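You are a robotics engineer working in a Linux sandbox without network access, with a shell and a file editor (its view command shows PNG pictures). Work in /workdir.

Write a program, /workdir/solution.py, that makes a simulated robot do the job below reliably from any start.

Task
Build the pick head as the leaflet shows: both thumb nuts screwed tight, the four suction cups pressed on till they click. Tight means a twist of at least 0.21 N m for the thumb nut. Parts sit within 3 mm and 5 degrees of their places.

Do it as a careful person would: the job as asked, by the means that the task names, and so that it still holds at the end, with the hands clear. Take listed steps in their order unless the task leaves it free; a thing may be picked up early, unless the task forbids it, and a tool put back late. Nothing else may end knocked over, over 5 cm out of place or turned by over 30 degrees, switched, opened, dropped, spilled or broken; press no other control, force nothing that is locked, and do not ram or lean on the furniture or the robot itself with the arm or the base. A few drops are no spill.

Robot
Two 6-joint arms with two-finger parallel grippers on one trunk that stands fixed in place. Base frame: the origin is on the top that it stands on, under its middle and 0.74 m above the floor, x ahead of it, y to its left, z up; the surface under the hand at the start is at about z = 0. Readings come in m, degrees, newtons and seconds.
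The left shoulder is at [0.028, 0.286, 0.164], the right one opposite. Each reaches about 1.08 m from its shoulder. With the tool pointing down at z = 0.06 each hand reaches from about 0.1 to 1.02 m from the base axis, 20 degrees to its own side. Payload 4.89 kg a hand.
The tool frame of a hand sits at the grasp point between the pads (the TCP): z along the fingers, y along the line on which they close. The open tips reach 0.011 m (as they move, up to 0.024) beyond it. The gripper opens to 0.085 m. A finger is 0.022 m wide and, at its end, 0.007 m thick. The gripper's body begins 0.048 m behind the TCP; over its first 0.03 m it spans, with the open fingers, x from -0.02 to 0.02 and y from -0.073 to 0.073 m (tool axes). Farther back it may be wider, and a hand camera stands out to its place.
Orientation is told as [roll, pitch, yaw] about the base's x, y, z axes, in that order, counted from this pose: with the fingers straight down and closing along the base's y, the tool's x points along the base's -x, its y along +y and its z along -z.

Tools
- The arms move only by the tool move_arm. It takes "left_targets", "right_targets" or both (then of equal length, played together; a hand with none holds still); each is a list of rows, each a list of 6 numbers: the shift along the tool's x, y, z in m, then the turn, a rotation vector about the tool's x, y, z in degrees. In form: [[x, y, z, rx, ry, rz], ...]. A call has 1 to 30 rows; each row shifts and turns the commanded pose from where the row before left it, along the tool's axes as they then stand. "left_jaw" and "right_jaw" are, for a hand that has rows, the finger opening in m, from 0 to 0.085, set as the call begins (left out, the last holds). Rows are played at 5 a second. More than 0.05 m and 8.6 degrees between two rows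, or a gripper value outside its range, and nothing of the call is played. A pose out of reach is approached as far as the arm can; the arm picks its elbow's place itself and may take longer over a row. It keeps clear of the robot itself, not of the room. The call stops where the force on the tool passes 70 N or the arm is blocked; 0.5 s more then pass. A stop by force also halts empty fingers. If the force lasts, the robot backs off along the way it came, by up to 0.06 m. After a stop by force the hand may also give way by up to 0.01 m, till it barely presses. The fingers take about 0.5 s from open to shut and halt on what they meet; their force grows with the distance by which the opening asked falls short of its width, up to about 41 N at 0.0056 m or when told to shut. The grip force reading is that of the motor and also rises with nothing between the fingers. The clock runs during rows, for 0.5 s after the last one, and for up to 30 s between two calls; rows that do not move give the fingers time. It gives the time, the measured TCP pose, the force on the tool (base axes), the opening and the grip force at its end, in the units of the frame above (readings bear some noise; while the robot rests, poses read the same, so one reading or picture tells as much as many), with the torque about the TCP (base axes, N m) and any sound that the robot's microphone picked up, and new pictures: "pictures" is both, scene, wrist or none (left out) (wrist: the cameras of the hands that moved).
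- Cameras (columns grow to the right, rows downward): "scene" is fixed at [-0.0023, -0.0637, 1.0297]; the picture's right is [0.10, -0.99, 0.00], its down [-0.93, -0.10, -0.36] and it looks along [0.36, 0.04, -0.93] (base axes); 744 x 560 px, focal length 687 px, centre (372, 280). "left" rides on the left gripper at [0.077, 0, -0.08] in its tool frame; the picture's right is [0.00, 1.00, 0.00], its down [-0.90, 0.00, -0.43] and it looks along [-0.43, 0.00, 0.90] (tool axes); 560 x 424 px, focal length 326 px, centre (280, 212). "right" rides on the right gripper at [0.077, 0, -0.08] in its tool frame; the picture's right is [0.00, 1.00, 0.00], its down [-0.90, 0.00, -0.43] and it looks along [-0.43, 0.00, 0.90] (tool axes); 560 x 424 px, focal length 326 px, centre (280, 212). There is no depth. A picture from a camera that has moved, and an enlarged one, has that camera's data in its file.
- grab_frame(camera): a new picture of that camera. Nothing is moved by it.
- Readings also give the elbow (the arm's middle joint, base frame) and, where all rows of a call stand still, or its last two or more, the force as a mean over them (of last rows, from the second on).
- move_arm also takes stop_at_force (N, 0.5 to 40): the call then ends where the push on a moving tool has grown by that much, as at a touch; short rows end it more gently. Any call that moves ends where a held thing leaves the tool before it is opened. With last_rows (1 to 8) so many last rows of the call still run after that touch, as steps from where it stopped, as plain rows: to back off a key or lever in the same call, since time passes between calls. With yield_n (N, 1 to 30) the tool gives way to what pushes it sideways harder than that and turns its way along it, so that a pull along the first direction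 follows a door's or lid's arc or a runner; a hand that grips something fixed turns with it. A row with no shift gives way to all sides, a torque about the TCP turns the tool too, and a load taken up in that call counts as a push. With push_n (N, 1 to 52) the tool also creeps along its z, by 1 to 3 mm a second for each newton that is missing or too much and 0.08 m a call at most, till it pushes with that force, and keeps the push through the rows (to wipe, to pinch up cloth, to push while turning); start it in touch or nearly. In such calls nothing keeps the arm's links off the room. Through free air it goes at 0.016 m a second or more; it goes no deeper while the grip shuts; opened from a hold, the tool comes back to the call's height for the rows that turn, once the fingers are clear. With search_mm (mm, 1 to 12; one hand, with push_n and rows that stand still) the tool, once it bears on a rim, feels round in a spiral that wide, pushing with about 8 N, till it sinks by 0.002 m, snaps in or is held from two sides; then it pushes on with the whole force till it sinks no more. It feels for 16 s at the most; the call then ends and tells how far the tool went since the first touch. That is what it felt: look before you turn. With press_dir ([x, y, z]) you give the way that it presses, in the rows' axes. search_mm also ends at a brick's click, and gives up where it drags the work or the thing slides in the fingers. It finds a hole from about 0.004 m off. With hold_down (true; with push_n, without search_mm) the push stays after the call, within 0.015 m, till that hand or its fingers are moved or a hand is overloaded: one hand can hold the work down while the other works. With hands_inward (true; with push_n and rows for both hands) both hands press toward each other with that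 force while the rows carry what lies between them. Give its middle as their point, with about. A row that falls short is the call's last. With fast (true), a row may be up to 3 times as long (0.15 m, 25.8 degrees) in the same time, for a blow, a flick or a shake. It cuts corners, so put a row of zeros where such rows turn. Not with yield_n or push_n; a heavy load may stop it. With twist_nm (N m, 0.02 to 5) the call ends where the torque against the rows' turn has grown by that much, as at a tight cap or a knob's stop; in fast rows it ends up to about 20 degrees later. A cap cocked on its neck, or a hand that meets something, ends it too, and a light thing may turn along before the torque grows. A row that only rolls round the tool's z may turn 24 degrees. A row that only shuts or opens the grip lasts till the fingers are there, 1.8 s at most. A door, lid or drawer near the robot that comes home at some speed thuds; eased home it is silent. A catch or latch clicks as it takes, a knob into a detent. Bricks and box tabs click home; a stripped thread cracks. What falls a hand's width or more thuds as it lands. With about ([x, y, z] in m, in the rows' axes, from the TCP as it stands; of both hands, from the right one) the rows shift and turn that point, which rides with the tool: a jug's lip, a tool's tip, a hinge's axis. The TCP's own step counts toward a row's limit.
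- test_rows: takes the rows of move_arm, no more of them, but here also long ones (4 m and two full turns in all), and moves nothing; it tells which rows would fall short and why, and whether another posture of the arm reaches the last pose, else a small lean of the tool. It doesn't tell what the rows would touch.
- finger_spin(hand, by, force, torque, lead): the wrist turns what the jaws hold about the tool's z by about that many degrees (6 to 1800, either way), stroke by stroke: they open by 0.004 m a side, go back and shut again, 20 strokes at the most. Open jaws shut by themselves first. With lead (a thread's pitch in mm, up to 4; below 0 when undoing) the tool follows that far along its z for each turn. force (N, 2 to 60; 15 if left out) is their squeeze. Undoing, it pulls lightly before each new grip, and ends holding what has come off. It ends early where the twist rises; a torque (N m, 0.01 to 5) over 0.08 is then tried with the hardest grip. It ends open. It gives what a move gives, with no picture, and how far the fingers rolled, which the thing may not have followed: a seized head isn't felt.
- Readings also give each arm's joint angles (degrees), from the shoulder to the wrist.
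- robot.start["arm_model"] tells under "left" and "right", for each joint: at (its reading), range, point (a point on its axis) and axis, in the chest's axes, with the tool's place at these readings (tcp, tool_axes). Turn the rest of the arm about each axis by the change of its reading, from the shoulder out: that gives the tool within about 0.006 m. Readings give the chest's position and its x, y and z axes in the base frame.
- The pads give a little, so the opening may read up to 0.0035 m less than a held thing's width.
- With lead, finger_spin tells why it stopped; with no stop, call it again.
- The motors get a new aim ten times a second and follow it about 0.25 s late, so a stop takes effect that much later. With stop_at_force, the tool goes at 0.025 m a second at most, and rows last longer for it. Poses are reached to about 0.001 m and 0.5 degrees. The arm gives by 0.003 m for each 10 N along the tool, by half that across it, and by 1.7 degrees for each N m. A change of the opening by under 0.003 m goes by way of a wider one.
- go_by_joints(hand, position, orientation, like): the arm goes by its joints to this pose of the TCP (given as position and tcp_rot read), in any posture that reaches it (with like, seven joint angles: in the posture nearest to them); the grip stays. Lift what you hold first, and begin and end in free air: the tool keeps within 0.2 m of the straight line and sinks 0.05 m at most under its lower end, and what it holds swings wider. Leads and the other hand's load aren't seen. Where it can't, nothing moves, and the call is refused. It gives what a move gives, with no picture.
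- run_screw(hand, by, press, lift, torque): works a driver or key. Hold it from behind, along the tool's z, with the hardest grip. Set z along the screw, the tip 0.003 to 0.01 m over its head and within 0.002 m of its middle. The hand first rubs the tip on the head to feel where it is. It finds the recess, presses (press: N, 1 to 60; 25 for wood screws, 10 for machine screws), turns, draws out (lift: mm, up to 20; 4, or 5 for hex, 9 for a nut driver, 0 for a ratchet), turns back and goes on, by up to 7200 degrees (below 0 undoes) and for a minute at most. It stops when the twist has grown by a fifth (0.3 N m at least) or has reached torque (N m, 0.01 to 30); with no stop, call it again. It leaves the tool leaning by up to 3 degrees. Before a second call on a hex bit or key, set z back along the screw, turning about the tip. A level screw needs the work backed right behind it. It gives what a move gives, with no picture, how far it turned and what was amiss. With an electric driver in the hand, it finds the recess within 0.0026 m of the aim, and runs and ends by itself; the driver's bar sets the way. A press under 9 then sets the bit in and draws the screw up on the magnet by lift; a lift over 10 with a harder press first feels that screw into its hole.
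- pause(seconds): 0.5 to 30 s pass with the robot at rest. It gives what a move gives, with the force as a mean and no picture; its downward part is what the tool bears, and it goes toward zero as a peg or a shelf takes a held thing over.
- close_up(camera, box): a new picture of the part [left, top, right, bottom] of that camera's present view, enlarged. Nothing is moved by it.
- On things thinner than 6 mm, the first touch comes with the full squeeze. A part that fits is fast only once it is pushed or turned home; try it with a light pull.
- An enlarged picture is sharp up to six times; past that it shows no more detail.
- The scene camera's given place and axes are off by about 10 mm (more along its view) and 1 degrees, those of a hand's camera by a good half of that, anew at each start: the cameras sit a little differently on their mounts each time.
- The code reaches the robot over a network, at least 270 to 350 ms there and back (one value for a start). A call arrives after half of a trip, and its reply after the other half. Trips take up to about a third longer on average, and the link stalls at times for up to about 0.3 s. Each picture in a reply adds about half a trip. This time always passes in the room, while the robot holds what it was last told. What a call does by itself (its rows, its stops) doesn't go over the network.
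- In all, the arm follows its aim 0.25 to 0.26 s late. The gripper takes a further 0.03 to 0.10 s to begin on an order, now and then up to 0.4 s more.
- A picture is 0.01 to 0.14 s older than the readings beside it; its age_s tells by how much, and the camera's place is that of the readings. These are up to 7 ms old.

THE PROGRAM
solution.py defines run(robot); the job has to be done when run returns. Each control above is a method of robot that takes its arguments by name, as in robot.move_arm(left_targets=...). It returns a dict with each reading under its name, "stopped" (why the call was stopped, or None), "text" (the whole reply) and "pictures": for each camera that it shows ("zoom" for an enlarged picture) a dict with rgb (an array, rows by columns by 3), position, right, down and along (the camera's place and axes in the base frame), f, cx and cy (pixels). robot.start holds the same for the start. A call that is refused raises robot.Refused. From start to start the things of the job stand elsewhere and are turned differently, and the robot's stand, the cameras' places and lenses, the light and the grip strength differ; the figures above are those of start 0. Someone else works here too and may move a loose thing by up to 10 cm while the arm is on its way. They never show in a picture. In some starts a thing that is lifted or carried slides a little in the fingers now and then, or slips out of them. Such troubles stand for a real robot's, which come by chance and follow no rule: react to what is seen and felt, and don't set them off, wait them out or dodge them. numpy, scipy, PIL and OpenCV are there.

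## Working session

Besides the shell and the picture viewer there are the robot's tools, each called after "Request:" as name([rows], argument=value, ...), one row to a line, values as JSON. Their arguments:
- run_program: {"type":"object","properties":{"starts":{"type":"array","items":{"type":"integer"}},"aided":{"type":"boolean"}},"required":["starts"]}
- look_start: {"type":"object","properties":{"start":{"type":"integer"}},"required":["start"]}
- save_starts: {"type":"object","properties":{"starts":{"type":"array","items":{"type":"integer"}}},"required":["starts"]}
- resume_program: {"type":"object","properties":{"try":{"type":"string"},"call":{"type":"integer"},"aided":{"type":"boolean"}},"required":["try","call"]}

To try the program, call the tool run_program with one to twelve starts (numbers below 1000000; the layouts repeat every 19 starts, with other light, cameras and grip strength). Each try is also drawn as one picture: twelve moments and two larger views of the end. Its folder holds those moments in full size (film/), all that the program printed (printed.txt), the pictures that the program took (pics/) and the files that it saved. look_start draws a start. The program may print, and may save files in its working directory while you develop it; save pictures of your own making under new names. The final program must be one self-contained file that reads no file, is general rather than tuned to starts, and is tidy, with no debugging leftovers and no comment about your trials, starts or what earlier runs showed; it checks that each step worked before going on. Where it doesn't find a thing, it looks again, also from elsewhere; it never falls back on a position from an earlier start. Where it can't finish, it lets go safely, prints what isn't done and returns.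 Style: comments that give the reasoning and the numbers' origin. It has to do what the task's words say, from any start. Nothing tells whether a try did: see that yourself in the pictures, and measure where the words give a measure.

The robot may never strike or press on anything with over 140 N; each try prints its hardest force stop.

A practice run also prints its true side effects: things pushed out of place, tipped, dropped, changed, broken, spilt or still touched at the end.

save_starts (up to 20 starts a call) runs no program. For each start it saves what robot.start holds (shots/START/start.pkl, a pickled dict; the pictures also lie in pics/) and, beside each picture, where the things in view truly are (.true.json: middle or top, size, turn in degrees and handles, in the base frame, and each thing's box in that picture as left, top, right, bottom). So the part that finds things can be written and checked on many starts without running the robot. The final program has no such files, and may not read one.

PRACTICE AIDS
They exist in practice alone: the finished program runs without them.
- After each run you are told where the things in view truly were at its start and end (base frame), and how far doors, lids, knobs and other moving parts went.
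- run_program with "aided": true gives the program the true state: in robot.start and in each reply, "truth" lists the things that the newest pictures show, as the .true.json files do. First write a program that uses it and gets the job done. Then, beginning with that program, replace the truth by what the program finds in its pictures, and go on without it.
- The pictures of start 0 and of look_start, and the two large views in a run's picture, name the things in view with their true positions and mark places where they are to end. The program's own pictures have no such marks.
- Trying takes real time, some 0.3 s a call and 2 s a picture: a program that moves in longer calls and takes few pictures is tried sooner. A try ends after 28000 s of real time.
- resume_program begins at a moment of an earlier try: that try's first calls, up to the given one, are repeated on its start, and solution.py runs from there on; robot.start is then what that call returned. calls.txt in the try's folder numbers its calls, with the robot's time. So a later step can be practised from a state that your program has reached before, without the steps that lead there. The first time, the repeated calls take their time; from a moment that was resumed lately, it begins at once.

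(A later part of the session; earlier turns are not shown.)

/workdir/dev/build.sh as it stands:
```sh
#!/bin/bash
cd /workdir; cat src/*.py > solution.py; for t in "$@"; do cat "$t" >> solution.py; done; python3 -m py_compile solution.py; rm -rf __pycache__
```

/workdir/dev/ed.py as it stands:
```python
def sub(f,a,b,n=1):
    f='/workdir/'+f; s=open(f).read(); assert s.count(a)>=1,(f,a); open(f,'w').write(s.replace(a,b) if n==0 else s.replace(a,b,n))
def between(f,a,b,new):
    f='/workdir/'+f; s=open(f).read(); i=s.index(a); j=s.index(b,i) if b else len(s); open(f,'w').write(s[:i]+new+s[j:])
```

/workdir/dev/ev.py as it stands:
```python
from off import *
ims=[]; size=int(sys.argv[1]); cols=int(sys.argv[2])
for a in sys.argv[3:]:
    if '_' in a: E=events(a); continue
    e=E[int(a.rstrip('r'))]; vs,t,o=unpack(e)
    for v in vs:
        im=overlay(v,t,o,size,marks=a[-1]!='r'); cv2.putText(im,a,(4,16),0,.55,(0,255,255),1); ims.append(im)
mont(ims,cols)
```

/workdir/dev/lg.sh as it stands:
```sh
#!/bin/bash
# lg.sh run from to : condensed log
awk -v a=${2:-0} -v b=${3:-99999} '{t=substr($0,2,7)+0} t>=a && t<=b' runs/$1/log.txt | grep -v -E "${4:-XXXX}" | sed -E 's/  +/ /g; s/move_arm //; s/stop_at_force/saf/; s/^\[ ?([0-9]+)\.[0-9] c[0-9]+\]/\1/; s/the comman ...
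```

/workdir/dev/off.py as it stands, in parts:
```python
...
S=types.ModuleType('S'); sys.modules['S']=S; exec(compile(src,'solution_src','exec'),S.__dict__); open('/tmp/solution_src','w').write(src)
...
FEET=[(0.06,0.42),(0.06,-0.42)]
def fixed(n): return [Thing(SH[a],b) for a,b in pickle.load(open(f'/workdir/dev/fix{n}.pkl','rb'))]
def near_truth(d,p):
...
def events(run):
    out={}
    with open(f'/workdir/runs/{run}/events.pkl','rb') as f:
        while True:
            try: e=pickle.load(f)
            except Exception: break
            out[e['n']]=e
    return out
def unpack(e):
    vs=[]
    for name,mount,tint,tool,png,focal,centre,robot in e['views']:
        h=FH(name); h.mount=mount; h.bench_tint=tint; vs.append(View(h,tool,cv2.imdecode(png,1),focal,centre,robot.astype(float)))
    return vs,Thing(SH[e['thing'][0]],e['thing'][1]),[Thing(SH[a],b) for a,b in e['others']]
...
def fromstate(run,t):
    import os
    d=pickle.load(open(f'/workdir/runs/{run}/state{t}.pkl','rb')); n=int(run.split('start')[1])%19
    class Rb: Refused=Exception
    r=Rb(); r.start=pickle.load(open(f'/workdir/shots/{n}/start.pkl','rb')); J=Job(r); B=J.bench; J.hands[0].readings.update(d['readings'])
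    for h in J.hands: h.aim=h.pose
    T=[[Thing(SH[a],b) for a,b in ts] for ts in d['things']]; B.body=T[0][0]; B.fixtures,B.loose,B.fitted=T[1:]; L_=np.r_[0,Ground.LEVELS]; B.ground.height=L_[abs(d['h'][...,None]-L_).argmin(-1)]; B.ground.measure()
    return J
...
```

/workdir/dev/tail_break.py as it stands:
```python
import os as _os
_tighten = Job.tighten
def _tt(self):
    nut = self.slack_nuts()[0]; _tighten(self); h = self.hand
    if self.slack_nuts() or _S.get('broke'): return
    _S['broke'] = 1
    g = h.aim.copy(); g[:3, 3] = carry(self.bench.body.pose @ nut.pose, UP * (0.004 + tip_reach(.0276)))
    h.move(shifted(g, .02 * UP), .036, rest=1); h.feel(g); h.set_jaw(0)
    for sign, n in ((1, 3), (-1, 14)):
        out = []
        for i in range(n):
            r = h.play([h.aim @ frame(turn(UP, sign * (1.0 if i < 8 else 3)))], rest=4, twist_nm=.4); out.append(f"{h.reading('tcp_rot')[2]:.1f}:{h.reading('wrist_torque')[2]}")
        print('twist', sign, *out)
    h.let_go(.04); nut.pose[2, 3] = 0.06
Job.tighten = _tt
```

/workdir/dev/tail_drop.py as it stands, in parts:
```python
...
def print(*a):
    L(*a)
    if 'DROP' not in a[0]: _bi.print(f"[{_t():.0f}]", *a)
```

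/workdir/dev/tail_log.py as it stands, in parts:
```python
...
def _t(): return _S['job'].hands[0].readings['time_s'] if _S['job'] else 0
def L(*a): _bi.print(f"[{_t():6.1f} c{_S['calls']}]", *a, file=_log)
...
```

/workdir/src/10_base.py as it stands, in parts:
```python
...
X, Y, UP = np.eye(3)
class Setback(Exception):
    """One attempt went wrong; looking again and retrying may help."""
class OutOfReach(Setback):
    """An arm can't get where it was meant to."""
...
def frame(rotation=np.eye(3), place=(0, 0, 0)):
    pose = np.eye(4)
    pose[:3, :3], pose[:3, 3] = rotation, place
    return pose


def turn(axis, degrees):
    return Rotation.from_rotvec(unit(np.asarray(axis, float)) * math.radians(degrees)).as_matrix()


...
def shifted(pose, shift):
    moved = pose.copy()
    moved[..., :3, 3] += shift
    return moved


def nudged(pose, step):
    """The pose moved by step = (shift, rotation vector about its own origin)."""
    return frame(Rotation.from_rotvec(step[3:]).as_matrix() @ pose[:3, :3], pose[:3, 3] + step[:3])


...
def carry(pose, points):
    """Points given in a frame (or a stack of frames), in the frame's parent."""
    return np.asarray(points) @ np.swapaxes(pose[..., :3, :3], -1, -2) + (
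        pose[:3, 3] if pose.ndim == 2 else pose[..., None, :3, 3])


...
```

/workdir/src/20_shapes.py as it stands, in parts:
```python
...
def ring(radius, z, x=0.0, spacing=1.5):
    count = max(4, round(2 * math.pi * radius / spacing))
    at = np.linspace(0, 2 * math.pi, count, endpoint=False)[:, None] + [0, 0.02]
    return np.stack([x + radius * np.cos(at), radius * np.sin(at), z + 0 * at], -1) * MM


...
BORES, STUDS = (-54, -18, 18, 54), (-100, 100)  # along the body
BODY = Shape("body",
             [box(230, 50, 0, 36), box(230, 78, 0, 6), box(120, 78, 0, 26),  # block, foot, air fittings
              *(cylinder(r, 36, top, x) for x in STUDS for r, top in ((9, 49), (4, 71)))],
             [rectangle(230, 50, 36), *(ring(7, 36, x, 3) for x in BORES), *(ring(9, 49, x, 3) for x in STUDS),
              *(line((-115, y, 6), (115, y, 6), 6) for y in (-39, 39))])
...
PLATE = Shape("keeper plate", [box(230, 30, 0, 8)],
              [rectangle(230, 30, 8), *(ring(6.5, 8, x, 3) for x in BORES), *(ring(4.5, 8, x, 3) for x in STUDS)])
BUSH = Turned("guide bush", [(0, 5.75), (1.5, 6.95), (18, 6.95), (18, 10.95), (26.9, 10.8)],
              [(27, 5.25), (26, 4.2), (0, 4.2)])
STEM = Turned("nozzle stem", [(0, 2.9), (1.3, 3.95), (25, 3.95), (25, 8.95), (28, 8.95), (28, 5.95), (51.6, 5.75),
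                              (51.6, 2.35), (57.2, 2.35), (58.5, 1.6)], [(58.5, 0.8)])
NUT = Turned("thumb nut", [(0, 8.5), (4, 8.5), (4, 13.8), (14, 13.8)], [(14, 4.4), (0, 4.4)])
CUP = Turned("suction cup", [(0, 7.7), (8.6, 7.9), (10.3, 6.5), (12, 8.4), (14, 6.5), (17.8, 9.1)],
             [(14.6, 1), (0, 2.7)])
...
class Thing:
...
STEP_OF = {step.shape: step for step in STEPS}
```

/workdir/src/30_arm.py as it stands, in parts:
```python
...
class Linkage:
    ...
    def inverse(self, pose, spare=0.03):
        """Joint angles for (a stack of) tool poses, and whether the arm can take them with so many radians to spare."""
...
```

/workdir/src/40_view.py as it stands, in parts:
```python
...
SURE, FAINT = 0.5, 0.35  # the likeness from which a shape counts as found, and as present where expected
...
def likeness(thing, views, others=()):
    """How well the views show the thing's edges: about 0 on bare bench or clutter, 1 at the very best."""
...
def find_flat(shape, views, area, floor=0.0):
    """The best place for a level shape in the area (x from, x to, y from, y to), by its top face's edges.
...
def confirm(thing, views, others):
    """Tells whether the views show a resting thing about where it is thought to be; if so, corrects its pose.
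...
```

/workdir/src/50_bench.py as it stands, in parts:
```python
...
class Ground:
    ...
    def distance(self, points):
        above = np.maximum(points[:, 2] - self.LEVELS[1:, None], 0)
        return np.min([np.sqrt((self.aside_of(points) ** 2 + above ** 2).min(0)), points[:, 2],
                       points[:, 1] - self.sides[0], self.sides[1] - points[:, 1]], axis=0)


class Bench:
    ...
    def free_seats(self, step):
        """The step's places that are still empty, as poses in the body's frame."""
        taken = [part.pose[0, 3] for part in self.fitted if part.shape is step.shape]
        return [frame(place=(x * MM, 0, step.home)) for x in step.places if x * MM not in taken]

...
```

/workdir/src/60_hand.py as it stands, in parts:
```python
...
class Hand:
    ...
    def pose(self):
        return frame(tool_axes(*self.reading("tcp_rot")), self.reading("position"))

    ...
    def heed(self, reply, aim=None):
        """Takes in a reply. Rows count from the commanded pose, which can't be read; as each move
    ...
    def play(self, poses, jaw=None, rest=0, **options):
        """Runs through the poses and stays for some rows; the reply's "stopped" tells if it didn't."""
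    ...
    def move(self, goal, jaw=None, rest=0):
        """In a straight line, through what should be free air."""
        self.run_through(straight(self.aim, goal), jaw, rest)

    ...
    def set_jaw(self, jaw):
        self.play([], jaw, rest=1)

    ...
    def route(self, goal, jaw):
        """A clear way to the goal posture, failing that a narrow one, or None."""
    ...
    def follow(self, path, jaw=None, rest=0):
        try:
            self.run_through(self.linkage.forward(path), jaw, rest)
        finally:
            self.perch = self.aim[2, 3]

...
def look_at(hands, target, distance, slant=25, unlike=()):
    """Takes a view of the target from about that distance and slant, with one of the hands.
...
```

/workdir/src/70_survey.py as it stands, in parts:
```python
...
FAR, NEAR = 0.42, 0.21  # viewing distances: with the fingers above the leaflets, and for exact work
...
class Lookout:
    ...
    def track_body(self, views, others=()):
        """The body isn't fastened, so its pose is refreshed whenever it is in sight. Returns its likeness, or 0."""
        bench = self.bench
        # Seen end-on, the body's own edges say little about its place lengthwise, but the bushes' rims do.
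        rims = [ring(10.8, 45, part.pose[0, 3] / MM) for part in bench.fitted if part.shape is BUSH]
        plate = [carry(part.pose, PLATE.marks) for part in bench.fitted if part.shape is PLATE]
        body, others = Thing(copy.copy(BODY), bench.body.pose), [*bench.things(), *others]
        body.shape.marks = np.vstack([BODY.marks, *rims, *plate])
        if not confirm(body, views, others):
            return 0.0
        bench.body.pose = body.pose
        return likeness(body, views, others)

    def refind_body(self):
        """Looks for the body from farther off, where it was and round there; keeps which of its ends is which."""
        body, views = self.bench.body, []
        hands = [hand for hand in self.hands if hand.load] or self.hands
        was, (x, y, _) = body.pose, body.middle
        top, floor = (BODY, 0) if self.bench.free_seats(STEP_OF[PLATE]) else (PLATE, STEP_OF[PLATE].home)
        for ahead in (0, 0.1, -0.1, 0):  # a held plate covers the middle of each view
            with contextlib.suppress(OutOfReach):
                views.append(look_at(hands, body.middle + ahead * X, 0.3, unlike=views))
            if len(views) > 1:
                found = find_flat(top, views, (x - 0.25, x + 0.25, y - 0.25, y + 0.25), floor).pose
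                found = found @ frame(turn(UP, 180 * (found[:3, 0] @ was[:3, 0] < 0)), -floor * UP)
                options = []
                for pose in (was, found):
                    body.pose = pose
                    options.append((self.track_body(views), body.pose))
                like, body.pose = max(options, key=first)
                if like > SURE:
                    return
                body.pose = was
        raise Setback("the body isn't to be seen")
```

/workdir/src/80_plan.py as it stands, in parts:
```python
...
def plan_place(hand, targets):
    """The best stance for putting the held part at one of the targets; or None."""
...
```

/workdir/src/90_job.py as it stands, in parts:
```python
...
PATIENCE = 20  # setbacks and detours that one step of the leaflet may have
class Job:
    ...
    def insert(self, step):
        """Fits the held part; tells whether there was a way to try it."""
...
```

```bash
cd /workdir; cat > /tmp/e2.py <<'EOF'
import sys; sys.path.insert(0,'/workdir/dev')
from ed import *
sub('src/70_survey.py','''        plate = [carry(part.pose, PLATE.marks) for part in bench.fitted if part.shape is PLATE]
''','')
sub('src/70_survey.py','*rims, *plate]','*rims]')
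s=open('/workdir/src/70_survey.py').read().rstrip('\n')+'\n'; open('/workdir/src/70_survey.py','w').write(s)
EOF
python3 /tmp/e2.py; W=200 dev/lg.sh 019_start27 830 1020 | head -60; python3 - <<'EOF'
import sys; sys.path.insert(0,'/workdir/dev')
from off import *
E=events('019_start27')
print([(n,e['tag'],len(e['views'])) for n,e in E.items() if 'refind' in e['tag']][:8])
EOF
```

```text
831 l {'saf': 6} at [280.4 -95.2 91.6] [0.0, -0.1, -29.6] op27.6 F[0.0, 0.6, 0.3] T0.05 stopped in row 4 (left hand): the force on the tool changed by as much as was asked; 
838 #79 sight_on_body/track_body body [279.4 5. 35.5] t0.0 d[0.1 0.1] -0.1 L0.93 
838 #80 seat nut [279.9 -95.1 71. ] t0.2 L0.84 
838 record nut [279.9 -95.1 71. ] t0.2 err [-0.1 -0.1 0. ] true tilt 0
838 pick nut [339.4 -99.1 7. ] t180.0 left [347. -95. 28.] lean30 jaw40 f31 w28 gf18
845 #81 _rck/recheck nut [339.3 -98.5 7. ] t180.0 d[-0.1 0.6] 0.0 L0.87 
848 l {'saf': 6} at [346.7 -94.3 28.3] [-0.4, -30.1, -145.7] op40.3 F[-0.2, 0.9, 0.0] T0.0
852 l {'left_jaw': 0.0} at [346.7 -94.3 27.4] [0.1, -30.4, -145.9] op28.0 F[-1.0, 0.5, 0.4] T-0.01
855 insert
855 set_down
860 #82 load nut [379.1 -79.7 80.1] t90.2 d[-0. -0. 0.] 0.0 L0.76
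860 l {'saf': 6} at [ 379.7 -100.9 23. ] [0.2, 59.4, -89.7] op28.0 F[-0.3, -0.2, -0.2] T-0.01
868 examine [380. -81. 14.]
877 #83 search nut [382. -80.6 13.9] t90.0 L0.96
877 record nut [382. -80.6 13.9] t90.0 err [-0. 0.4 -0.1] true tilt 90
877 pick nut [382. -80.6 13.9] t90.0 left [382. -70. 29.] lean30 jaw40 f15 w28 gf2
889 #84 _rck/recheck nut [382.1 -80.8 13.9] t90.0 d[ 0.1 -0.2] 0.0 L0.69 
892 l {'saf': 6} at [382.6 -70.9 29.4] [-0.2, 29.9, 90.4] op39.1 F[-0.4, 0.0, 0.2] T-0.01
897 l {'left_jaw': 0.0} at [382.3 -70.6 29.5] [-0.2, 29.9, 90.3] op27.6 F[0.5, -0.1, 0.9] T0.01
899 insert
905 #85 load nut [278.1 105.6 137.7] t0.3 d[0. 0. 0.] 0.0 L0.54
905 #86 approach/track_body body [279.4 5. 35.5] t0.0 d[0. 0.] 0.0 L0.17 NO
905 refind_body
916 #87 refind_body body [283.8 7.2 35.5] t0.0 d[-0.6 -0.3] 0.5 L0.43 
921 #88 load nut [286.5 105.8 135.6] t0.1 d[ 0. 0. -0.] 0.0 L0.49
921 #89 approach/track_body body [283.8 7.2 35.5] t0.0 d[0. 0.] 0.0 L0.01 NO
921 refind_body
931 #90 refind_body body [283.4 6.8 35.5] t0.0 d[-0.4 -0.4] 0.6 L0.46 
935 #91 load nut [287.4 107.2 136.3] t0.1 d[0. 0. 0.] 0.0 L0.46
935 #92 approach/track_body body [283.4 6.8 35.5] t0.0 d[0. 0.] 0.0 L0.04 NO
935 refind_body
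946 #93 refind_body body [283.2 6.1 35.5] t0.0 d[-0.2 -0.7] 0.7 L0.44 
951 #94 load nut [287.9 106.6 134.7] t0.0 d[0. 0. 0.] 0.0 L0.37
951 #95 approach/track_body body [283.2 6.1 35.5] t0.0 d[0. 0.] 0.0 L0.03 NO
951 refind_body
962 #96 refind_body body [280.1 5.4 35.5] t0.0 d[-0.6 -0.7] 0.2 L0.65 
962 set_down
967 #97 load nut [200.9 160.3 79.9] t89.8 d[0. 0. 0.] 0.0 L0.23
967 l {'saf': 6} at [208.8 154.2 30.7] [-0.1, 29.7, -30.2] op26.9 F[-0.8, 0.7, -0.1] T0.01
975 examine [200. 159. 15.]
997 #98 search nut [200.2 160.3 13.8] t89.6 L0.91
997 record nut [200.2 160.3 13.8] t89.6 err [ 0.2 -0.7 -0.2] true tilt 90
997 pick nut [200.2 160.3 13.8] t89.6 right [209. 155. 29.] lean30 jaw40 f15 w28 gf2
1002 #99 _rck/recheck nut [200.3 160.5 13.8] t89.6 d[0.1 0.2] -0.2 L0.70 
1004 r {'saf': 6} at [209.8 156.1 29. ] [0.2, 29.8, -29.3] op40.0 F[-0.3, -0.9, -0.8] T-0.01
1008 r {'right_jaw': 0.0} at [209.7 156.1 28.9] [0.2, 29.8, -29.3] op27.6 F[0.2, 0.2, 0.1] T0.0
1011 insert
1018 #100 load nut [279.2 105.5 136.7] t0.2 d[ 0. 0. -0.] 0.0 L0.67
1018 #101 approach/track_body body [280.1 5.4 35.5] t0.0 d[0. 0.] 0.0 L0.06 NO
1018 refind_body
[(87, 'refind_body', 2), (90, 'refind_body', 2), (93, 'refind_body', 2), (96, 'refind_body', 2), (102, 'refind_body', 2), (105, 'refind_body', 2), (108, 'refind_body', 2), (111, 'refind_body', 2)]
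```

```bash
cd /workdir; cat > dev/t45.py <<'EOF'
from off import *
import S
run=sys.argv[1]; E=events(run)
ts=sorted(int(f.split('state')[1][:-4]) for f in glob.glob(f'/workdir/runs/{run}/state*.pkl'))
good=unpack(E[79])[1].pose
for n,e in E.items():
    if 'refind' not in e['tag'] or n>125: continue
    J=fromstate(run,min(t for t in ts if t>800)); vs,t,o=unpack(e)
    for sh in ((0,0,0),(.03,-.05,0),(.004,.003,0)):
        it=iter(vs)
        def la(*a,**k):
            try: return next(it)
            except StopIteration: raise OutOfReach()
        S.look_at=la; J.bench.body.pose=shifted(good,sh); t0=time.time()
        try: J.lookout.refind_body(); r=f"{((J.bench.body.pose-good)[:2,3]*1000).round(1)} L{J.lookout.track_body(vs):.2f}"
        except Setback: r='none'
        print(n,sh,r,round(time.time()-t0,1),end=' | ')
    print()
EOF
cd dev; OMP_NUM_THREADS=1 timeout 300 python3 t45.py 019_start27; OMP_NUM_THREADS=1 python3 ev.py 500 3 019_start27 86 101 87 90
```

```text
Traceback (most recent call last):
  File "/workdir/dev/t45.py", line 8, in <module>
    J=fromstate(run,min(t for t in ts if t>800)); vs,t,o=unpack(e)
                    ~~~^^^^^^^^^^^^^^^^^^^^^^^^
ValueError: min() iterable argument is empty
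```

```bash
cd /workdir/dev; ls ../runs/019_start27 | head -20; sed -i 's/J=fromstate(run,min(t for t in ts if t>800)); vs,t,o=unpack(e)/J=fromstate(run,max(ts)); vs,t,o=unpack(e); B=J.bench; B.fitted=[Thing(st.shape,frame(place=(x*MM,0,st.home))) for st in STEPS[:4] for x in st.places][:-1]/' t45.py; OMP_NUM_THREADS=1 timeout 300 python3 t45.py 019_start27
```

```text
calls.txt
events.pkl
film
film.png
log.txt
pics
printed.txt
solution.py
state153.pkl
state272.pkl
state408.pkl
state528.pkl
state588.pkl
state646.pkl
state735.pkl
state792.pkl
87 (0, 0, 0) [ 0.4 -0.1] L0.99 2.0 | 87 (0.03, -0.05, 0) [ 0.4 -0.1] L0.99 1.9 | 87 (0.004, 0.003, 0) [0.4 0. ] L0.99 1.9 | 
90 (0, 0, 0) [ 0.5 -0. ] L0.98 2.0 | 90 (0.03, -0.05, 0) [ 0.5 -0. ] L0.98 2.5 | 90 (0.004, 0.003, 0) [0.5 0.1] L0.98 2.7 | 
93 (0, 0, 0) [ 0.3 -0.2] L0.98 2.3 | 93 (0.03, -0.05, 0) [ 0.4 -0.2] L0.98 1.9 | 93 (0.004, 0.003, 0) [ 0.4 -0.1] L0.98 1.9 | 
96 (0, 0, 0) [ 0.6 -0.1] L0.98 2.1 | 96 (0.03, -0.05, 0) [ 0.7 -0.1] L0.98 1.9 | 96 (0.004, 0.003, 0) [0.7 0. ] L0.98 1.9 | 
102 (0, 0, 0) [1.  0.1] L0.92 1.9 | 102 (0.03, -0.05, 0) [1.  0.4] L0.91 1.9 | 102 (0.004, 0.003, 0) [ 1.1 -1.6] L0.92 1.9 | 
105 (0, 0, 0) [0.9 0. ] L0.89 1.9 | 105 (0.03, -0.05, 0) [ 1.4 -2. ] L0.89 1.9 | 105 (0.004, 0.003, 0) [ 1.3 -1.4] L0.90 1.9 | 
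108 (0, 0, 0) [0.7 0.1] L0.91 2.0 | 108 (0.03, -0.05, 0) none 4.2 | 108 (0.004, 0.003, 0) [0.6 0.2] L0.91 2.2 | 
111 (0, 0, 0) [0.7 0. ] L0.93 1.9 | 111 (0.03, -0.05, 0) [ 0.6 -0.1] L0.92 2.0 | 111 (0.004, 0.003, 0) [ 1.1 -1.5] L0.91 2.0 | 
117 (0, 0, 0) [ 0.8 -0. ] L0.88 2.0 | 117 (0.03, -0.05, 0) [ 1.4 -2.3] L0.87 1.9 | 117 (0.004, 0.003, 0) [ 1.2 -1.4] L0.91 2.2 | 
120 (0, 0, 0) [0.3 0.1] L0.90 2.2 | 120 (0.03, -0.05, 0) none 4.1 | 120 (0.004, 0.003, 0) [ 1.  -1.6] L0.90 2.1 | 
123 (0, 0, 0) [ 0.7 -0. ] L0.91 2.0 | 123 (0.03, -0.05, 0) [ 1.2 -2.1] L0.90 2.0 | 123 (0.004, 0.003, 0) [ 1.1 -1.4] L0.91 2.0 | 
```

View /workdir/pics/m.png

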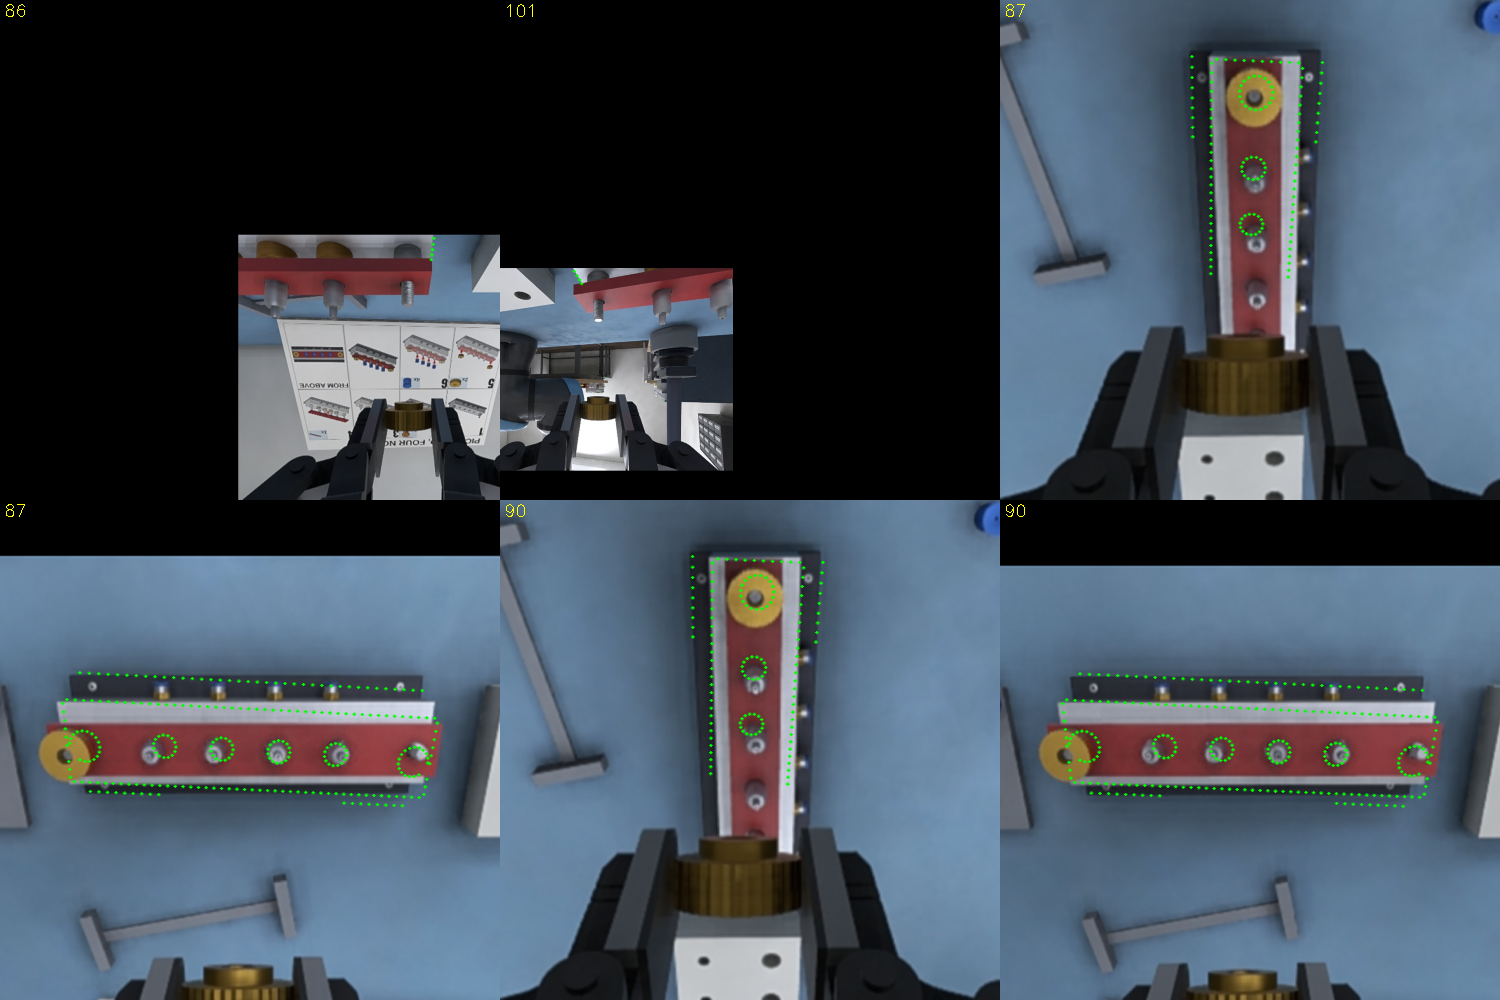

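```bash
cd /workdir; cat > /tmp/e3.py <<'EOF'
import sys; sys.path.insert(0,'/workdir/dev')
from ed import *
sub('src/70_survey.py','''        body, others = Thing(copy.copy(BODY)''','''        plate = [carry(part.pose, PLATE.marks) for part in bench.fitted if part.shape is PLATE]
        body, others = Thing(copy.copy(BODY)''')
sub('src/70_survey.py','*rims]','*rims, *plate]')
EOF
python3 /tmp/e3.py; cd dev;  OMP_NUM_THREADS=1 timeout 300 python3 t45.py 019_start27
cat > t46.py <<'EOF'
from off import *
import S,copy
for run in sys.argv[1:]:
    E=events(run); D=[]
    for n,e in E.items():
        if 'track_body' not in e['tag']: continue
        vs,t,o=unpack(e)
        if not any(x.shape is PLATE and x.pose[2,3]>.04 and x.distance(t.middle)<.03 for x in o): continue
        r=[]
        for pl in (0,1):
            b=Thing(copy.copy(BODY),e['start']); b.shape.marks=np.vstack([BODY.marks,*[ring(10.8,45,x) for x in BORES],*[PLATE.marks+[0,0,.049]]*pl])
            confirm(b,vs,o); r.append(np.r_[b.pose[:2,3]*1000,np.degrees(np.arctan2(b.pose[1,0],b.pose[0,0])),likeness(b,vs,o)])
        if r[0][3]>.5: D.append(r)
    D=np.array(D); print(run,len(D),'mean diff',(D[:,1]-D[:,0]).mean(0).round(2),'sd diff',(D[:,1]-D[:,0]).std(0).round(2),'step sd',np.diff(D[:,0],axis=0).std(0).round(2),np.diff(D[:,1],axis=0).std(0).round(2))
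EOF
OMP_NUM_THREADS=1 timeout 300 python3 t46.py 018_start21 018_start30 017_start22
```

```text
87 (0, 0, 0) [ 0.5 -0.4] L0.94 2.7 | 87 (0.03, -0.05, 0) [ 0.5 -0.4] L0.94 2.6 | 87 (0.004, 0.003, 0) [ 0.5 -0.1] L0.94 2.6 | 
90 (0, 0, 0) [ 0.6 -0.4] L0.93 2.5 | 90 (0.03, -0.05, 0) [ 0.6 -0.4] L0.93 2.5 | 90 (0.004, 0.003, 0) [ 0.6 -0.2] L0.93 2.4 | 
93 (0, 0, 0) [ 0.5 -0.6] L0.94 2.5 | 93 (0.03, -0.05, 0) [ 0.5 -0.6] L0.94 2.5 | 93 (0.004, 0.003, 0) [ 0.5 -0.3] L0.94 2.4 | 
96 (0, 0, 0) [ 0.8 -0.4] L0.94 2.4 | 96 (0.03, -0.05, 0) [ 0.8 -0.4] L0.94 2.4 | 96 (0.004, 0.003, 0) [ 0.8 -0.1] L0.94 2.8 | 
102 (0, 0, 0) [ 1.4 -0.8] L0.88 2.6 | 102 (0.03, -0.05, 0) [ 1.4 -0.8] L0.88 2.3 | 102 (0.004, 0.003, 0) [ 1.3 -0.6] L0.88 2.4 | 
105 (0, 0, 0) [ 1.6 -1. ] L0.88 2.5 | 105 (0.03, -0.05, 0) [ 1.6 -1. ] L0.88 2.5 | 105 (0.004, 0.003, 0) [ 1.5 -0.8] L0.88 2.5 | 
108 (0, 0, 0) [ 1.1 -0.2] L0.88 2.5 | 108 (0.03, -0.05, 0) none 5.0 | 108 (0.004, 0.003, 0) [ 1.3 -0.6] L0.88 2.7 | 
111 (0, 0, 0) [ 1.4 -1.1] L0.88 2.6 | 111 (0.03, -0.05, 0) [ 1.4 -1.1] L0.88 2.9 | 111 (0.004, 0.003, 0) [ 1.3 -0.8] L0.88 3.2 | 
117 (0, 0, 0) [ 1.5 -1. ] L0.89 2.6 | 117 (0.03, -0.05, 0) [ 1.5 -1. ] L0.89 2.5 | 117 (0.004, 0.003, 0) [ 1.4 -0.8] L0.89 2.7 | 
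120 (0, 0, 0) [ 0.9 -0.3] L0.89 2.9 | 120 (0.03, -0.05, 0) none 5.2 | 120 (0.004, 0.003, 0) [ 1.2 -0.7] L0.89 2.8 | 
123 (0, 0, 0) [ 1.4 -1. ] L0.89 2.6 | 123 (0.03, -0.05, 0) [ 1.4 -1. ] L0.89 3.1 | 123 (0.004, 0.003, 0) [ 1.3 -0.8] L0.89 3.3 | 
018_start21 17 mean diff [ 0.05  0.08 -0.01 -0.02] sd diff [0.1  0.1  0.04 0.06] step sd [0.6  0.13 0.28 0.06] [0.61 0.24 0.3  0.03]
018_start30 17 mean diff [-0.08  0.06 -0.05 -0.04] sd diff [0.05 0.16 0.06 0.07] step sd [0.59 0.14 0.17 0.1 ] [0.56 0.24 0.18 0.04]
017_start22 17 mean diff [-0.07  0.12 -0.04 -0.03] sd diff [0.05 0.15 0.03 0.08] step sd [0.48 0.15 0.16 0.12] [0.43 0.29 0.17 0.02]
```

```bash
cd /workdir; cat > /tmp/e4.py <<'EOF'
import sys; sys.path.insert(0,'/workdir/dev')
from ed import *
between('src/70_survey.py','    def refind_body(self',None,'''    def refind_body(self):
        """Looks for the body where it was and round there; keeps which of its ends is which."""
        body, views = self.bench.body, []
        hands = [hand for hand in self.hands if hand.load] or self.hands
        was, (x, y, _) = body.pose, body.middle
        top, floor = (BODY, 0) if self.bench.free_seats(STEP_OF[PLATE]) else (PLATE, STEP_OF[PLATE].home)
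        # A held plate covers the middle of each view, so some are aimed beside the body.
        for distance, ahead in ((NEAR, 0), (0.33, 0), (0.33, 0.1), (0.33, -0.1), (0.33, 0)):
            with contextlib.suppress(OutOfReach):
                views.append(look_at(hands, body.middle + ahead * X, distance, unlike=views))
                found = find_flat(top, views, (x - 0.25, x + 0.25, y - 0.25, y + 0.25), floor).pose
                options = []
                for pose in (was, found @ frame(turn(UP, 180 * (found[:3, 0] @ was[:3, 0] < 0)), -floor * UP)):
                    body.pose = pose
                    options.append((self.track_body(views), body.pose))
                like, body.pose = max(options, key=first)
                if like > 0.65:  # shifted lengthwise, its long edges alone still reach SURE
                    return
                body.pose = was
        raise Setback("the body isn't to be seen")
''')
sub('src/70_survey.py','''        # Seen end-on, the body's own edges say little about its place lengthwise, but the bushes' rims do.''','''        # Seen end-on, the body's own edges say little about its place lengthwise, but those of its parts do.''')
EOF
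python3 /tmp/e4.py; cd dev;  OMP_NUM_THREADS=1 timeout 300 python3 t45.py 019_start27
```

```text
87 (0, 0, 0) [ 0.3 -0.2] L0.94 2.1 | 87 (0.03, -0.05, 0) [0.4 5.2] L0.80 2.2 | 87 (0.004, 0.003, 0) [0.7 5.9] L0.80 2.3 | 
90 (0, 0, 0) [ 0.7 -0.1] L0.93 2.0 | 90 (0.03, -0.05, 0) [1.3 5.2] L0.82 2.3 | 90 (0.004, 0.003, 0) [1.  5.9] L0.81 2.3 | 
93 (0, 0, 0) [ 0.4 -0.5] L0.94 1.9 | 93 (0.03, -0.05, 0) [0.5 5.3] L0.81 1.8 | 93 (0.004, 0.003, 0) [0.7 2.4] L0.92 1.9 | 
96 (0, 0, 0) [ 0.4 -0.3] L0.94 2.2 | 96 (0.03, -0.05, 0) [0.5 4.8] L0.81 2.4 | 96 (0.004, 0.003, 0) [0.4 1.6] L0.92 2.0 | 
102 (0, 0, 0) [ 1.1 -0.2] L0.88 2.1 | 102 (0.03, -0.05, 0) [ 1.4 -0.8] L0.88 4.2 | 102 (0.004, 0.003, 0) [ 1.1 -0.5] L0.88 2.5 | 
105 (0, 0, 0) [ 1.  -0.2] L0.86 2.5 | 105 (0.03, -0.05, 0) [ 1.6 -1. ] L0.88 4.7 | 105 (0.004, 0.003, 0) [ 1.3 -0.7] L0.87 2.5 | 
108 (0, 0, 0) [ 0.8 -0.2] L0.87 2.2 | 108 (0.03, -0.05, 0) none 3.8 | 108 (0.004, 0.003, 0) [ 1.1 -0.4] L0.87 2.5 | 
111 (0, 0, 0) [ 0.8 -0.1] L0.88 2.4 | 111 (0.03, -0.05, 0) [ 1.4 -1.1] L0.88 4.6 | 111 (0.004, 0.003, 0) [ 1.1 -0.4] L0.89 2.5 | 
117 (0, 0, 0) [ 0.9 -0.3] L0.89 2.2 | 117 (0.03, -0.05, 0) [ 1.5 -1. ] L0.89 3.9 | 117 (0.004, 0.003, 0) [ 1.3 -0.6] L0.90 2.2 | 
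120 (0, 0, 0) [ 0.5 -0.1] L0.89 2.1 | 120 (0.03, -0.05, 0) none 3.4 | 120 (0.004, 0.003, 0) [ 0.9 -0.3] L0.89 2.4 | 
123 (0, 0, 0) [ 0.8 -0.3] L0.89 2.6 | 123 (0.03, -0.05, 0) [ 1.4 -1. ] L0.89 5.1 | 123 (0.004, 0.003, 0) [ 1.2 -0.6] L0.89 2.5 | 
```

```bash
cd /workdir; cat > /tmp/e5.py <<'EOF'
import sys; sys.path.insert(0,'/workdir/dev')
from ed import *
between('src/70_survey.py','        for distance, ahead in ((NEAR, 0)',None,'''        for distance, ahead in ((0.3, 0), (NEAR, 0), (0.33, 0.1), (0.33, -0.1), (0.33, 0)):
            with contextlib.suppress(OutOfReach):
                views.append(look_at(hands, body.middle + ahead * X, distance, unlike=views))
            if len(views) > 1:  # one view leaves its place lengthwise in doubt
                found = find_flat(top, views, (x - 0.25, x + 0.25, y - 0.25, y + 0.25), floor).pose
                options = []
                for pose in (was, found @ frame(turn(UP, 180 * (found[:3, 0] @ was[:3, 0] < 0)), -floor * UP)):
                    body.pose = pose
                    options.append((self.track_body(views), body.pose))
                like, body.pose = max(options, key=first)
                if like > SURE:
                    return
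                body.pose = was
        raise Setback("the body isn't to be seen")
''')
EOF
python3 /tmp/e5.py
cat > dev/tail_drop.py <<'EOF'


# ---- dev only: practise the recovery by letting each part go once
_rng = np.random.default_rng(); _pick = Job.pick
_P = {BUSH: .25, STEM: .4, PLATE: .7, NUT: .7, CUP: 1}
def _pk2(self, part, targets, stance):
    _pick(self, part, targets, stance); h = self.hand; key = (part.shape.name, len(self.bench.fitted))
    if not h.load: return
    if key in _S.setdefault('dropped', set()) or _rng.random() > _P[part.shape]: _S['dropped'].add(key); return
    _S['dropped'].add(key)
    if _rng.random() < 0.5 and (s := plan_place(h, targets)):
        path = h.route(h.linkage.inverse(s.hover)[0], h.opening)
        if path is not None: h.follow(path[:_rng.integers(1, len(path) + 1)])
    h.move(nudged(h.aim, np.r_[0, 0, 0, _rng.normal(0, 0.02 if part.shape is PLATE else 0.13, 2), 0]))
    ld = h.load; h.load = None
    h.play([shifted(h.aim, np.r_[_rng.normal(0, .008, 2), 0.005])], h.width + 0.008, fast=True); h.set_jaw(0); h.load = ld
    raise Setback(f'DROP {part.shape.name}')
Job.pick = _pk2
Job.slack_nuts = lambda self: []
def print(*a):
    L(*a)
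    if 'DROP' not in a[0]: _bi.print(f"[{_t():.0f}]", *a)
EOF
dev/build.sh dev/tail_log.py dev/tail_break.py
```

```text
(no output)
```

Request:
run_program(starts=[73,61])

```text
start 73: the program ran to its end; ended at 2255 s after 648 calls; force stops 0; side effects: none; picture: runs/020_start73/film.png
truly, at the start (base frame, m): guide bush middle [0.389, 0.206, 0.014], turned 25.0 degrees; nozzle stem middle [0.15, 0.078, 0.029], turned 179.0 degrees; guide bush middle [0.401, 0.081, 0.014], turned -118.0 degrees; guide bush middle [0.327, 0.23, 0.014], turned 25.0 degrees; nozzle stem middle [0.302, 0.401, 0.029], turned -178.0 degrees; guide bush middle [0.125, 0.216, 0.014], turned -164.0 degrees; keeper plate middle [0.344, -0.033, 0.018], turned -86.0 degrees; suction cup middle [0.095, -0.096, 0.009], turned 101.0 degrees; suction cup middle [0.202, -0.157, 0.009], turned 158.0 degrees; suction cup middle [0.138, -0.202, 0.009], turned 115.0 degrees; suction cup middle [0.106, -0.026, 0.009], turned -123.0 degrees; thumb nut middle [0.028, -0.224, 0.007], turned -78.0 degrees; thumb nut middle [0.188, -0.284, 0.013], turned 127.0 degrees; leaflet middle [0.562, 0.041, 0.133], turned -95.0 degrees; yellow plug-in card middle [0.34, 0.562, 0.028], turned 0.0 degrees; red plug-in card middle [0.34, 0.478, 0.028], turned 0.0 degrees
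truly, at the end (base frame, m): nozzle stem middle [0.227, -0.047, 0.049], turned 164.0 degrees; nozzle stem middle [0.226, -0.011, 0.049], turned 7.0 degrees; nozzle stem middle [0.225, 0.025, 0.049], turned -116.0 degrees; keeper plate middle [0.225, 0.007, 0.053], turned -89.0 degrees; suction cup middle [0.225, 0.061, 0.081], turned -172.0 degrees; suction cup middle [0.225, 0.025, 0.081], turned 165.0 degrees; suction cup middle [0.227, -0.047, 0.081], turned 153.0 degrees; suction cup middle [0.226, -0.011, 0.081], turned -10.0 degrees; thumb nut middle [0.224, 0.107, 0.064], turned -127.0 degrees; thumb nut middle [0.227, -0.093, 0.064], turned 180.0 degrees
[582] setback: a thumb nut isn't where it was
[621] setback: a thumb nut isn't where it was
[656] setback: a thumb nut isn't where it was
[690] setback: a thumb nut isn't where it was
[723] setback: a thumb nut isn't where it was
[769] setback: the fingers didn't get the thumb nut
[810] setback: the fingers didn't get the thumb nut
[853] setback: the right arm fell short
[1233] setback: the nut didn't come tight
[1266] setback: the nut didn't come tight
[1301] setback: the nut didn't come tight
[1335] setback: the nut didn't come tight
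[1369] setback: the nut didn't come tight
[1403] setback: the nut didn't come tight
[1436] setback: the nut didn't come tight
[1821] twist 1 9.2:0.14 8.0:0.19 7.2:0.1
[1849] twist -1 7.7:0.05 8.6:0.11 9.7:0.01 10.6:-0.07 11.6:-0.08 12.4:-0.03 13.4:-0.11 14.3:-0.11 17.3:-0.09 20.3:-0.07 23.5:-0.01 26.5:-0.02 29.5:-0.05 32.8:-0.02
[2255] the pick head is built
[2255] fitted 15 real 2970 cpu 238 calls 648

start 61: the program ran to its end; ended at 1035 s after 371 calls; force stops 0; side effects: none; picture: runs/020_start61/film.png
truly, at the start (base frame, m): nozzle stem middle [0.321, 0.206, 0.029], turned -152.0 degrees; guide bush middle [0.148, 0.012, 0.014], turned 131.0 degrees; nozzle stem middle [0.364, 0.297, 0.008], turned 121.0 degrees; guide bush middle [0.351, 0.247, 0.014], turned 104.0 degrees; nozzle stem middle [0.343, 0.402, 0.029], turned -180.0 degrees; guide bush middle [0.212, 0.368, 0.014], turned 20.0 degrees; keeper plate middle [0.369, 0.042, 0.018], turned -79.0 degrees; suction cup middle [0.11, -0.163, 0.009], turned -123.0 degrees; suction cup middle [0.145, -0.118, 0.009], turned 62.0 degrees; suction cup middle [0.314, -0.108, 0.009], turned 128.0 degrees; suction cup middle [0.371, -0.15, 0.009], turned -63.0 degrees; thumb nut middle [0.065, -0.278, 0.007], turned 41.0 degrees; thumb nut middle [0.117, -0.233, 0.007], turned -95.0 degrees; leaflet middle [0.554, 0.027, 0.133], turned -89.0 degrees; red plug-in card middle [0.34, 0.478, 0.028], turned 0.0 degrees; yellow plug-in card middle [0.34, 0.562, 0.028], turned 0.0 degrees
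truly, at the end (base frame, m): nozzle stem middle [0.227, 0.024, 0.049], turned 128.0 degrees; nozzle stem middle [0.228, -0.049, 0.049], turned 169.0 degrees; nozzle stem middle [0.228, -0.012, 0.049], turned 13.0 degrees; nozzle stem middle [0.227, 0.061, 0.049], turned 3.0 degrees; keeper plate middle [0.228, 0.006, 0.053], turned -90.0 degrees; suction cup middle [0.227, 0.061, 0.081], turned -142.0 degrees; suction cup middle [0.227, 0.024, 0.081], turned 95.0 degrees; suction cup middle [0.228, -0.048, 0.081], turned 150.0 degrees; suction cup middle [0.228, -0.012, 0.081], turned -117.0 degrees; thumb nut middle [0.227, 0.106, 0.064], turned -6.0 degrees; thumb nut middle [0.228, -0.094, 0.064], turned -68.0 degrees
[862] twist 1 -91.4:0.26 -92.1:0.2 -93.5:0.25
[891] twist -1 -93.1:-0.03 -91.8:-0.11 -90.9:-0.1 -89.9:-0.12 -89.0:-0.05 -88.0:-0.04 -86.7:0.01 -85.7:0.08 -82.7:-0.06 -80.0:-0.02 -77.0:-0.13 -73.9:-0.15 -71.0:-0.21 -68.1:-0.07
[1034] the pick head is built
[1034] fitted 15 real 1324 cpu 83 calls 371
```

```bash
cd /workdir; W=200 dev/lg.sh 020_start73 560 1240 "track_body|spot_parts|recover" | head -120
```

```text
561 #49 seat plate [229.5 5.3 51.8] t0.4 L0.86 
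561 pick nut [ 187.6 -284.5 10.9] t3.5 left [ 186. -283. 37.] lean4 jaw40 f15 w28 gf14
581 #50 _rck/recheck nut [ 187.6 -284.5 10.9] t3.5 d[0. 0.] 0.0 L0.21 NO
581 setback: a thumb nut isn't where it was
585 review [ 188. -284. 11.]
600 spot nut [ 186.3 -284.6 13. ] t0.0 L0.52
600 examine [ 189. -283. 8.]
611 #51 search nut [ 186.6 -284.3 12.7] t0.9 L0.54
611 pick nut [ 186.6 -284.3 12.7] t0.9 left [ 181. -283. 35.] lean15 jaw40 f13 w28 gf8
621 #52 _rck/recheck nut [ 186.6 -284.3 12.7] t0.9 d[0. 0.] 0.0 L0.39 NO
621 setback: a thumb nut isn't where it was
625 review [ 187. -284. 13.]
638 spot nut [ 186.6 -284.3 13. ] t0.0 L0.55
638 examine [ 188. -283. 8.]
648 #53 search nut [ 186.7 -284.2 13. ] t1.7 L0.55
648 pick nut [ 186.7 -284.2 13. ] t1.7 left [ 186. -284. 36.] lean2 jaw40 f13 w28 gf8
655 #54 _rck/recheck nut [ 186.7 -284.2 13. ] t1.7 d[0. 0.] 0.0 L0.31 NO
655 setback: a thumb nut isn't where it was
659 review [ 187. -284. 13.]
672 spot nut [ 188.1 -284.6 7. ] t0.0 L0.52
672 examine [ 188. -286. 8.]
680 #55 search nut [ 187. -284.3 11.7] t0.6 L0.54
680 pick nut [ 187. -284.3 11.7] t0.6 left [ 187. -284. 38.] lean1 jaw40 f20 w28 gf14
690 #56 _rck/recheck nut [ 187. -284.3 11.7] t0.6 d[0. 0.] 0.0 L0.24 NO
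690 setback: a thumb nut isn't where it was
694 review [ 187. -284. 12.]
706 spot nut [ 188. -284.9 7. ] t0.0 L0.52
706 examine [ 188. -286. 8.]
714 #57 search nut [ 187.4 -284.2 11.4] t0.4 L0.52
714 pick nut [ 187.4 -284.2 11.4] t0.4 left [ 185. -285. 29.] lean15 jaw35 f17 w28 gf6
723 #58 _rck/recheck nut [ 187.4 -284.2 11.4] t0.4 d[0. 0.] 0.0 L0.28 NO
723 setback: a thumb nut isn't where it was
726 review [ 187. -284. 11.]
739 spot nut [ 186.3 -284.6 13. ] t0.0 L0.55
739 examine [ 188. -286. 8.]
748 #59 search nut [ 186.5 -284.2 12.3] t1.1 L0.61
748 pick nut [ 186.5 -284.2 12.3] t1.1 left [ 186. -285. 35.] lean1 jaw40 f19 w28 gf8
757 #60 _rck/recheck nut [ 186.6 -284.3 12.3] t1.1 d[ 0.1 -0. ] -0.0 L0.43 
763 l {'saf': 6} at [ 186.3 -286.4 37.2] [1.0, -0.2, -30.1] op39.6 F[0.3, -0.6, -0.4] T-0.01
767 l {'left_jaw': 0.0} at [ 186.1 -287. 39.3] [0.8, -0.2, -30.1] op15.9 F[-1.4, -0.5, 4.6] T-0.01
769 setback: the fingers didn't get the thumb nut
772 review [ 187. -284. 12.]
786 #61 review nut [ 183.5 -280.2 12.3] t1.1 d[-3.1 4. ] -9.0 L0.70 
786 pick nut [ 183.5 -280.2 12.3] t1.1 left [ 183. -281. 35.] lean1 jaw40 f21 w28 gf8
796 #62 _rck/recheck nut [ 184.3 -279.7 12.3] t1.1 d[0.8 0.5] 0.0 L0.42 
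804 l {'saf': 6} at [ 184.8 -279.6 35. ] [0.2, 1.1, -114.4] op40.0 F[0.2, -0.3, 0.1] T0.02
809 l {'left_jaw': 0.0} at [ 185.1 -280.4 38. ] [0.3, 0.9, -114.4] op0.0 F[1.0, -0.4, 5.8] T-0.01
810 setback: the fingers didn't get the thumb nut
813 review [ 183. -280. 12.]
829 #63 review nut [ 184.3 -279.7 12.3] t1.1 d[0. 0.] 0.0 L-0.06 NO
829 spot nut [ 168. -272.7 7. ] t0.0 L0.92
829 pick nut [ 168. -272.7 7. ] t0.0 right [ 173. -271. 28.] lean15 jaw40 f9 w28 gf4
844 r {'right_jaw': 0.085} at [ 202.4 -287.3 108.4] [1.4, -41.9, -164.8] op84.8 F[0.0, -0.4, 0.8] T0.01 right hand out of reach, approached as far as the arm can: row 2 (row 2: joint 6 at its end (1 i
853 setback: the right arm fell short
855 review [ 168. -273. 7.]
888 #64 review nut [ 167.7 -272.7 7. ] t0.0 d[-0.2 0. ] 0.0 L0.93 
888 pick nut [ 167.7 -272.7 7. ] t0.0 left [ 172. -271. 28.] lean15 jaw40 f23 w28 gf4
894 #65 _rck/recheck nut [ 167.6 -272.6 7. ] t0.0 d[-0.1 0.1] -0.0 L0.86 
902 l {'saf': 6} at [ 170.5 -270.8 28.5] [0.2, -30.0, -142.2] op39.3 F[-0.1, -0.8, 0.4] T0.03
906 l {'left_jaw': 0.0} at [ 170.6 -270.8 28.7] [0.2, -30.0, -142.2] op27.6 F[0.0, 0.1, 0.6] T-0.01
908 insert
911 #66 load nut [231.9 -91.3 135.8] t0.2 d[ 0. -0. 0.] 0.0 L0.83
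915 l {'saf': 6} at [230.1 -92.5 92.7] [-0.3, -29.9, -89.7] op27.6 F[0.7, 1.0, -0.1] T0.06 stopped in row 4 (left hand): the force on the tool changed by as much as was asked; 
921 #69 seat nut [230.1 -95.4 71.3] t0.6 L0.83 
921 pick nut [ 27.5 -223.7 7. ] t0.0 left [ 35. -220. 27.] lean45 jaw40 f24 w28 gf10
927 #70 _rck/recheck nut [ 26.8 -224.4 7. ] t0.0 d[-0.7 -0.7] -0.0 L0.90 
931 l {'saf': 6} at [ 35.6 -220.3 27.8] [0.1, -45.1, -152.1] op39.9 F[0.8, 0.1, -0.2] T-0.03
935 l {'left_jaw': 0.0} at [ 35.5 -220.3 27.8] [0.0, -45.0, -152.1] op27.4 F[0.5, 0.4, 0.6] T-0.03
938 insert
944 #71 load nut [229.7 104.9 135.3] t0.1 d[0. 0. 0.] 0.0 L0.83
948 l {'saf': 6} at [237.9 107.5 92.8] [-0.1, -45.0, -164.9] op27.4 F[0.1, 0.5, -0.3] T-0.02 stopped in row 4 (left hand): the force on the tool changed by as much as was asked; 
954 #74 seat nut [229.3 105.1 71. ] t0.3 L0.87 
954 tighten
963 l {'saf': 6} at [229.4 -94.5 92.1] [-0.1, 0.0, -59.7] op35.8 F[0.0, -0.2, 0.5] T0.0
965 finger_spin l {'by': 1800, 'lead': 1.25, 'torque': 0.32} at [229.6 -94.8 89.4] [-0.2, -0.6, 150.1] op41.8 F[-0.2, -0.3, 0.2] T0.03 fingers rolled: 1050.0 strokes: 7
1026 finger_spin l {'by': 1800, 'lead': 1.25, 'torque': 0.32} at [228.9 -95. 84.4] [-0.7, -0.7, 150.3] op41.8 F[0.7, 0.1, 0.0] T-0.04 fingers rolled: 1080.0 strokes: 7
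1095 finger_spin l {'by': 1800, 'lead': 1.25, 'torque': 0.32} at [229.1 -95. 83.5] [-0.5, 1.2, -104.2] op41.8 F[0.0, -0.8, -0.1] T-0.02 fingers rolled: 676.0 strokes: 7
1166 finger_spin l {'by': 1800, 'lead': 1.25, 'torque': 0.32} at [228.7 -94.2 82.7] [-1.0, 0.7, -134.9] op41.8 F[0.5, -0.1, -0.4] T0.02 fingers rolled: 571.0 strokes: 8
1232 #77 seat nut [228.7 -95.3 64.5] t0.1 L0.81 
1232 setback: the nut didn't come tight
1237 review [229. -95. 71.]
```

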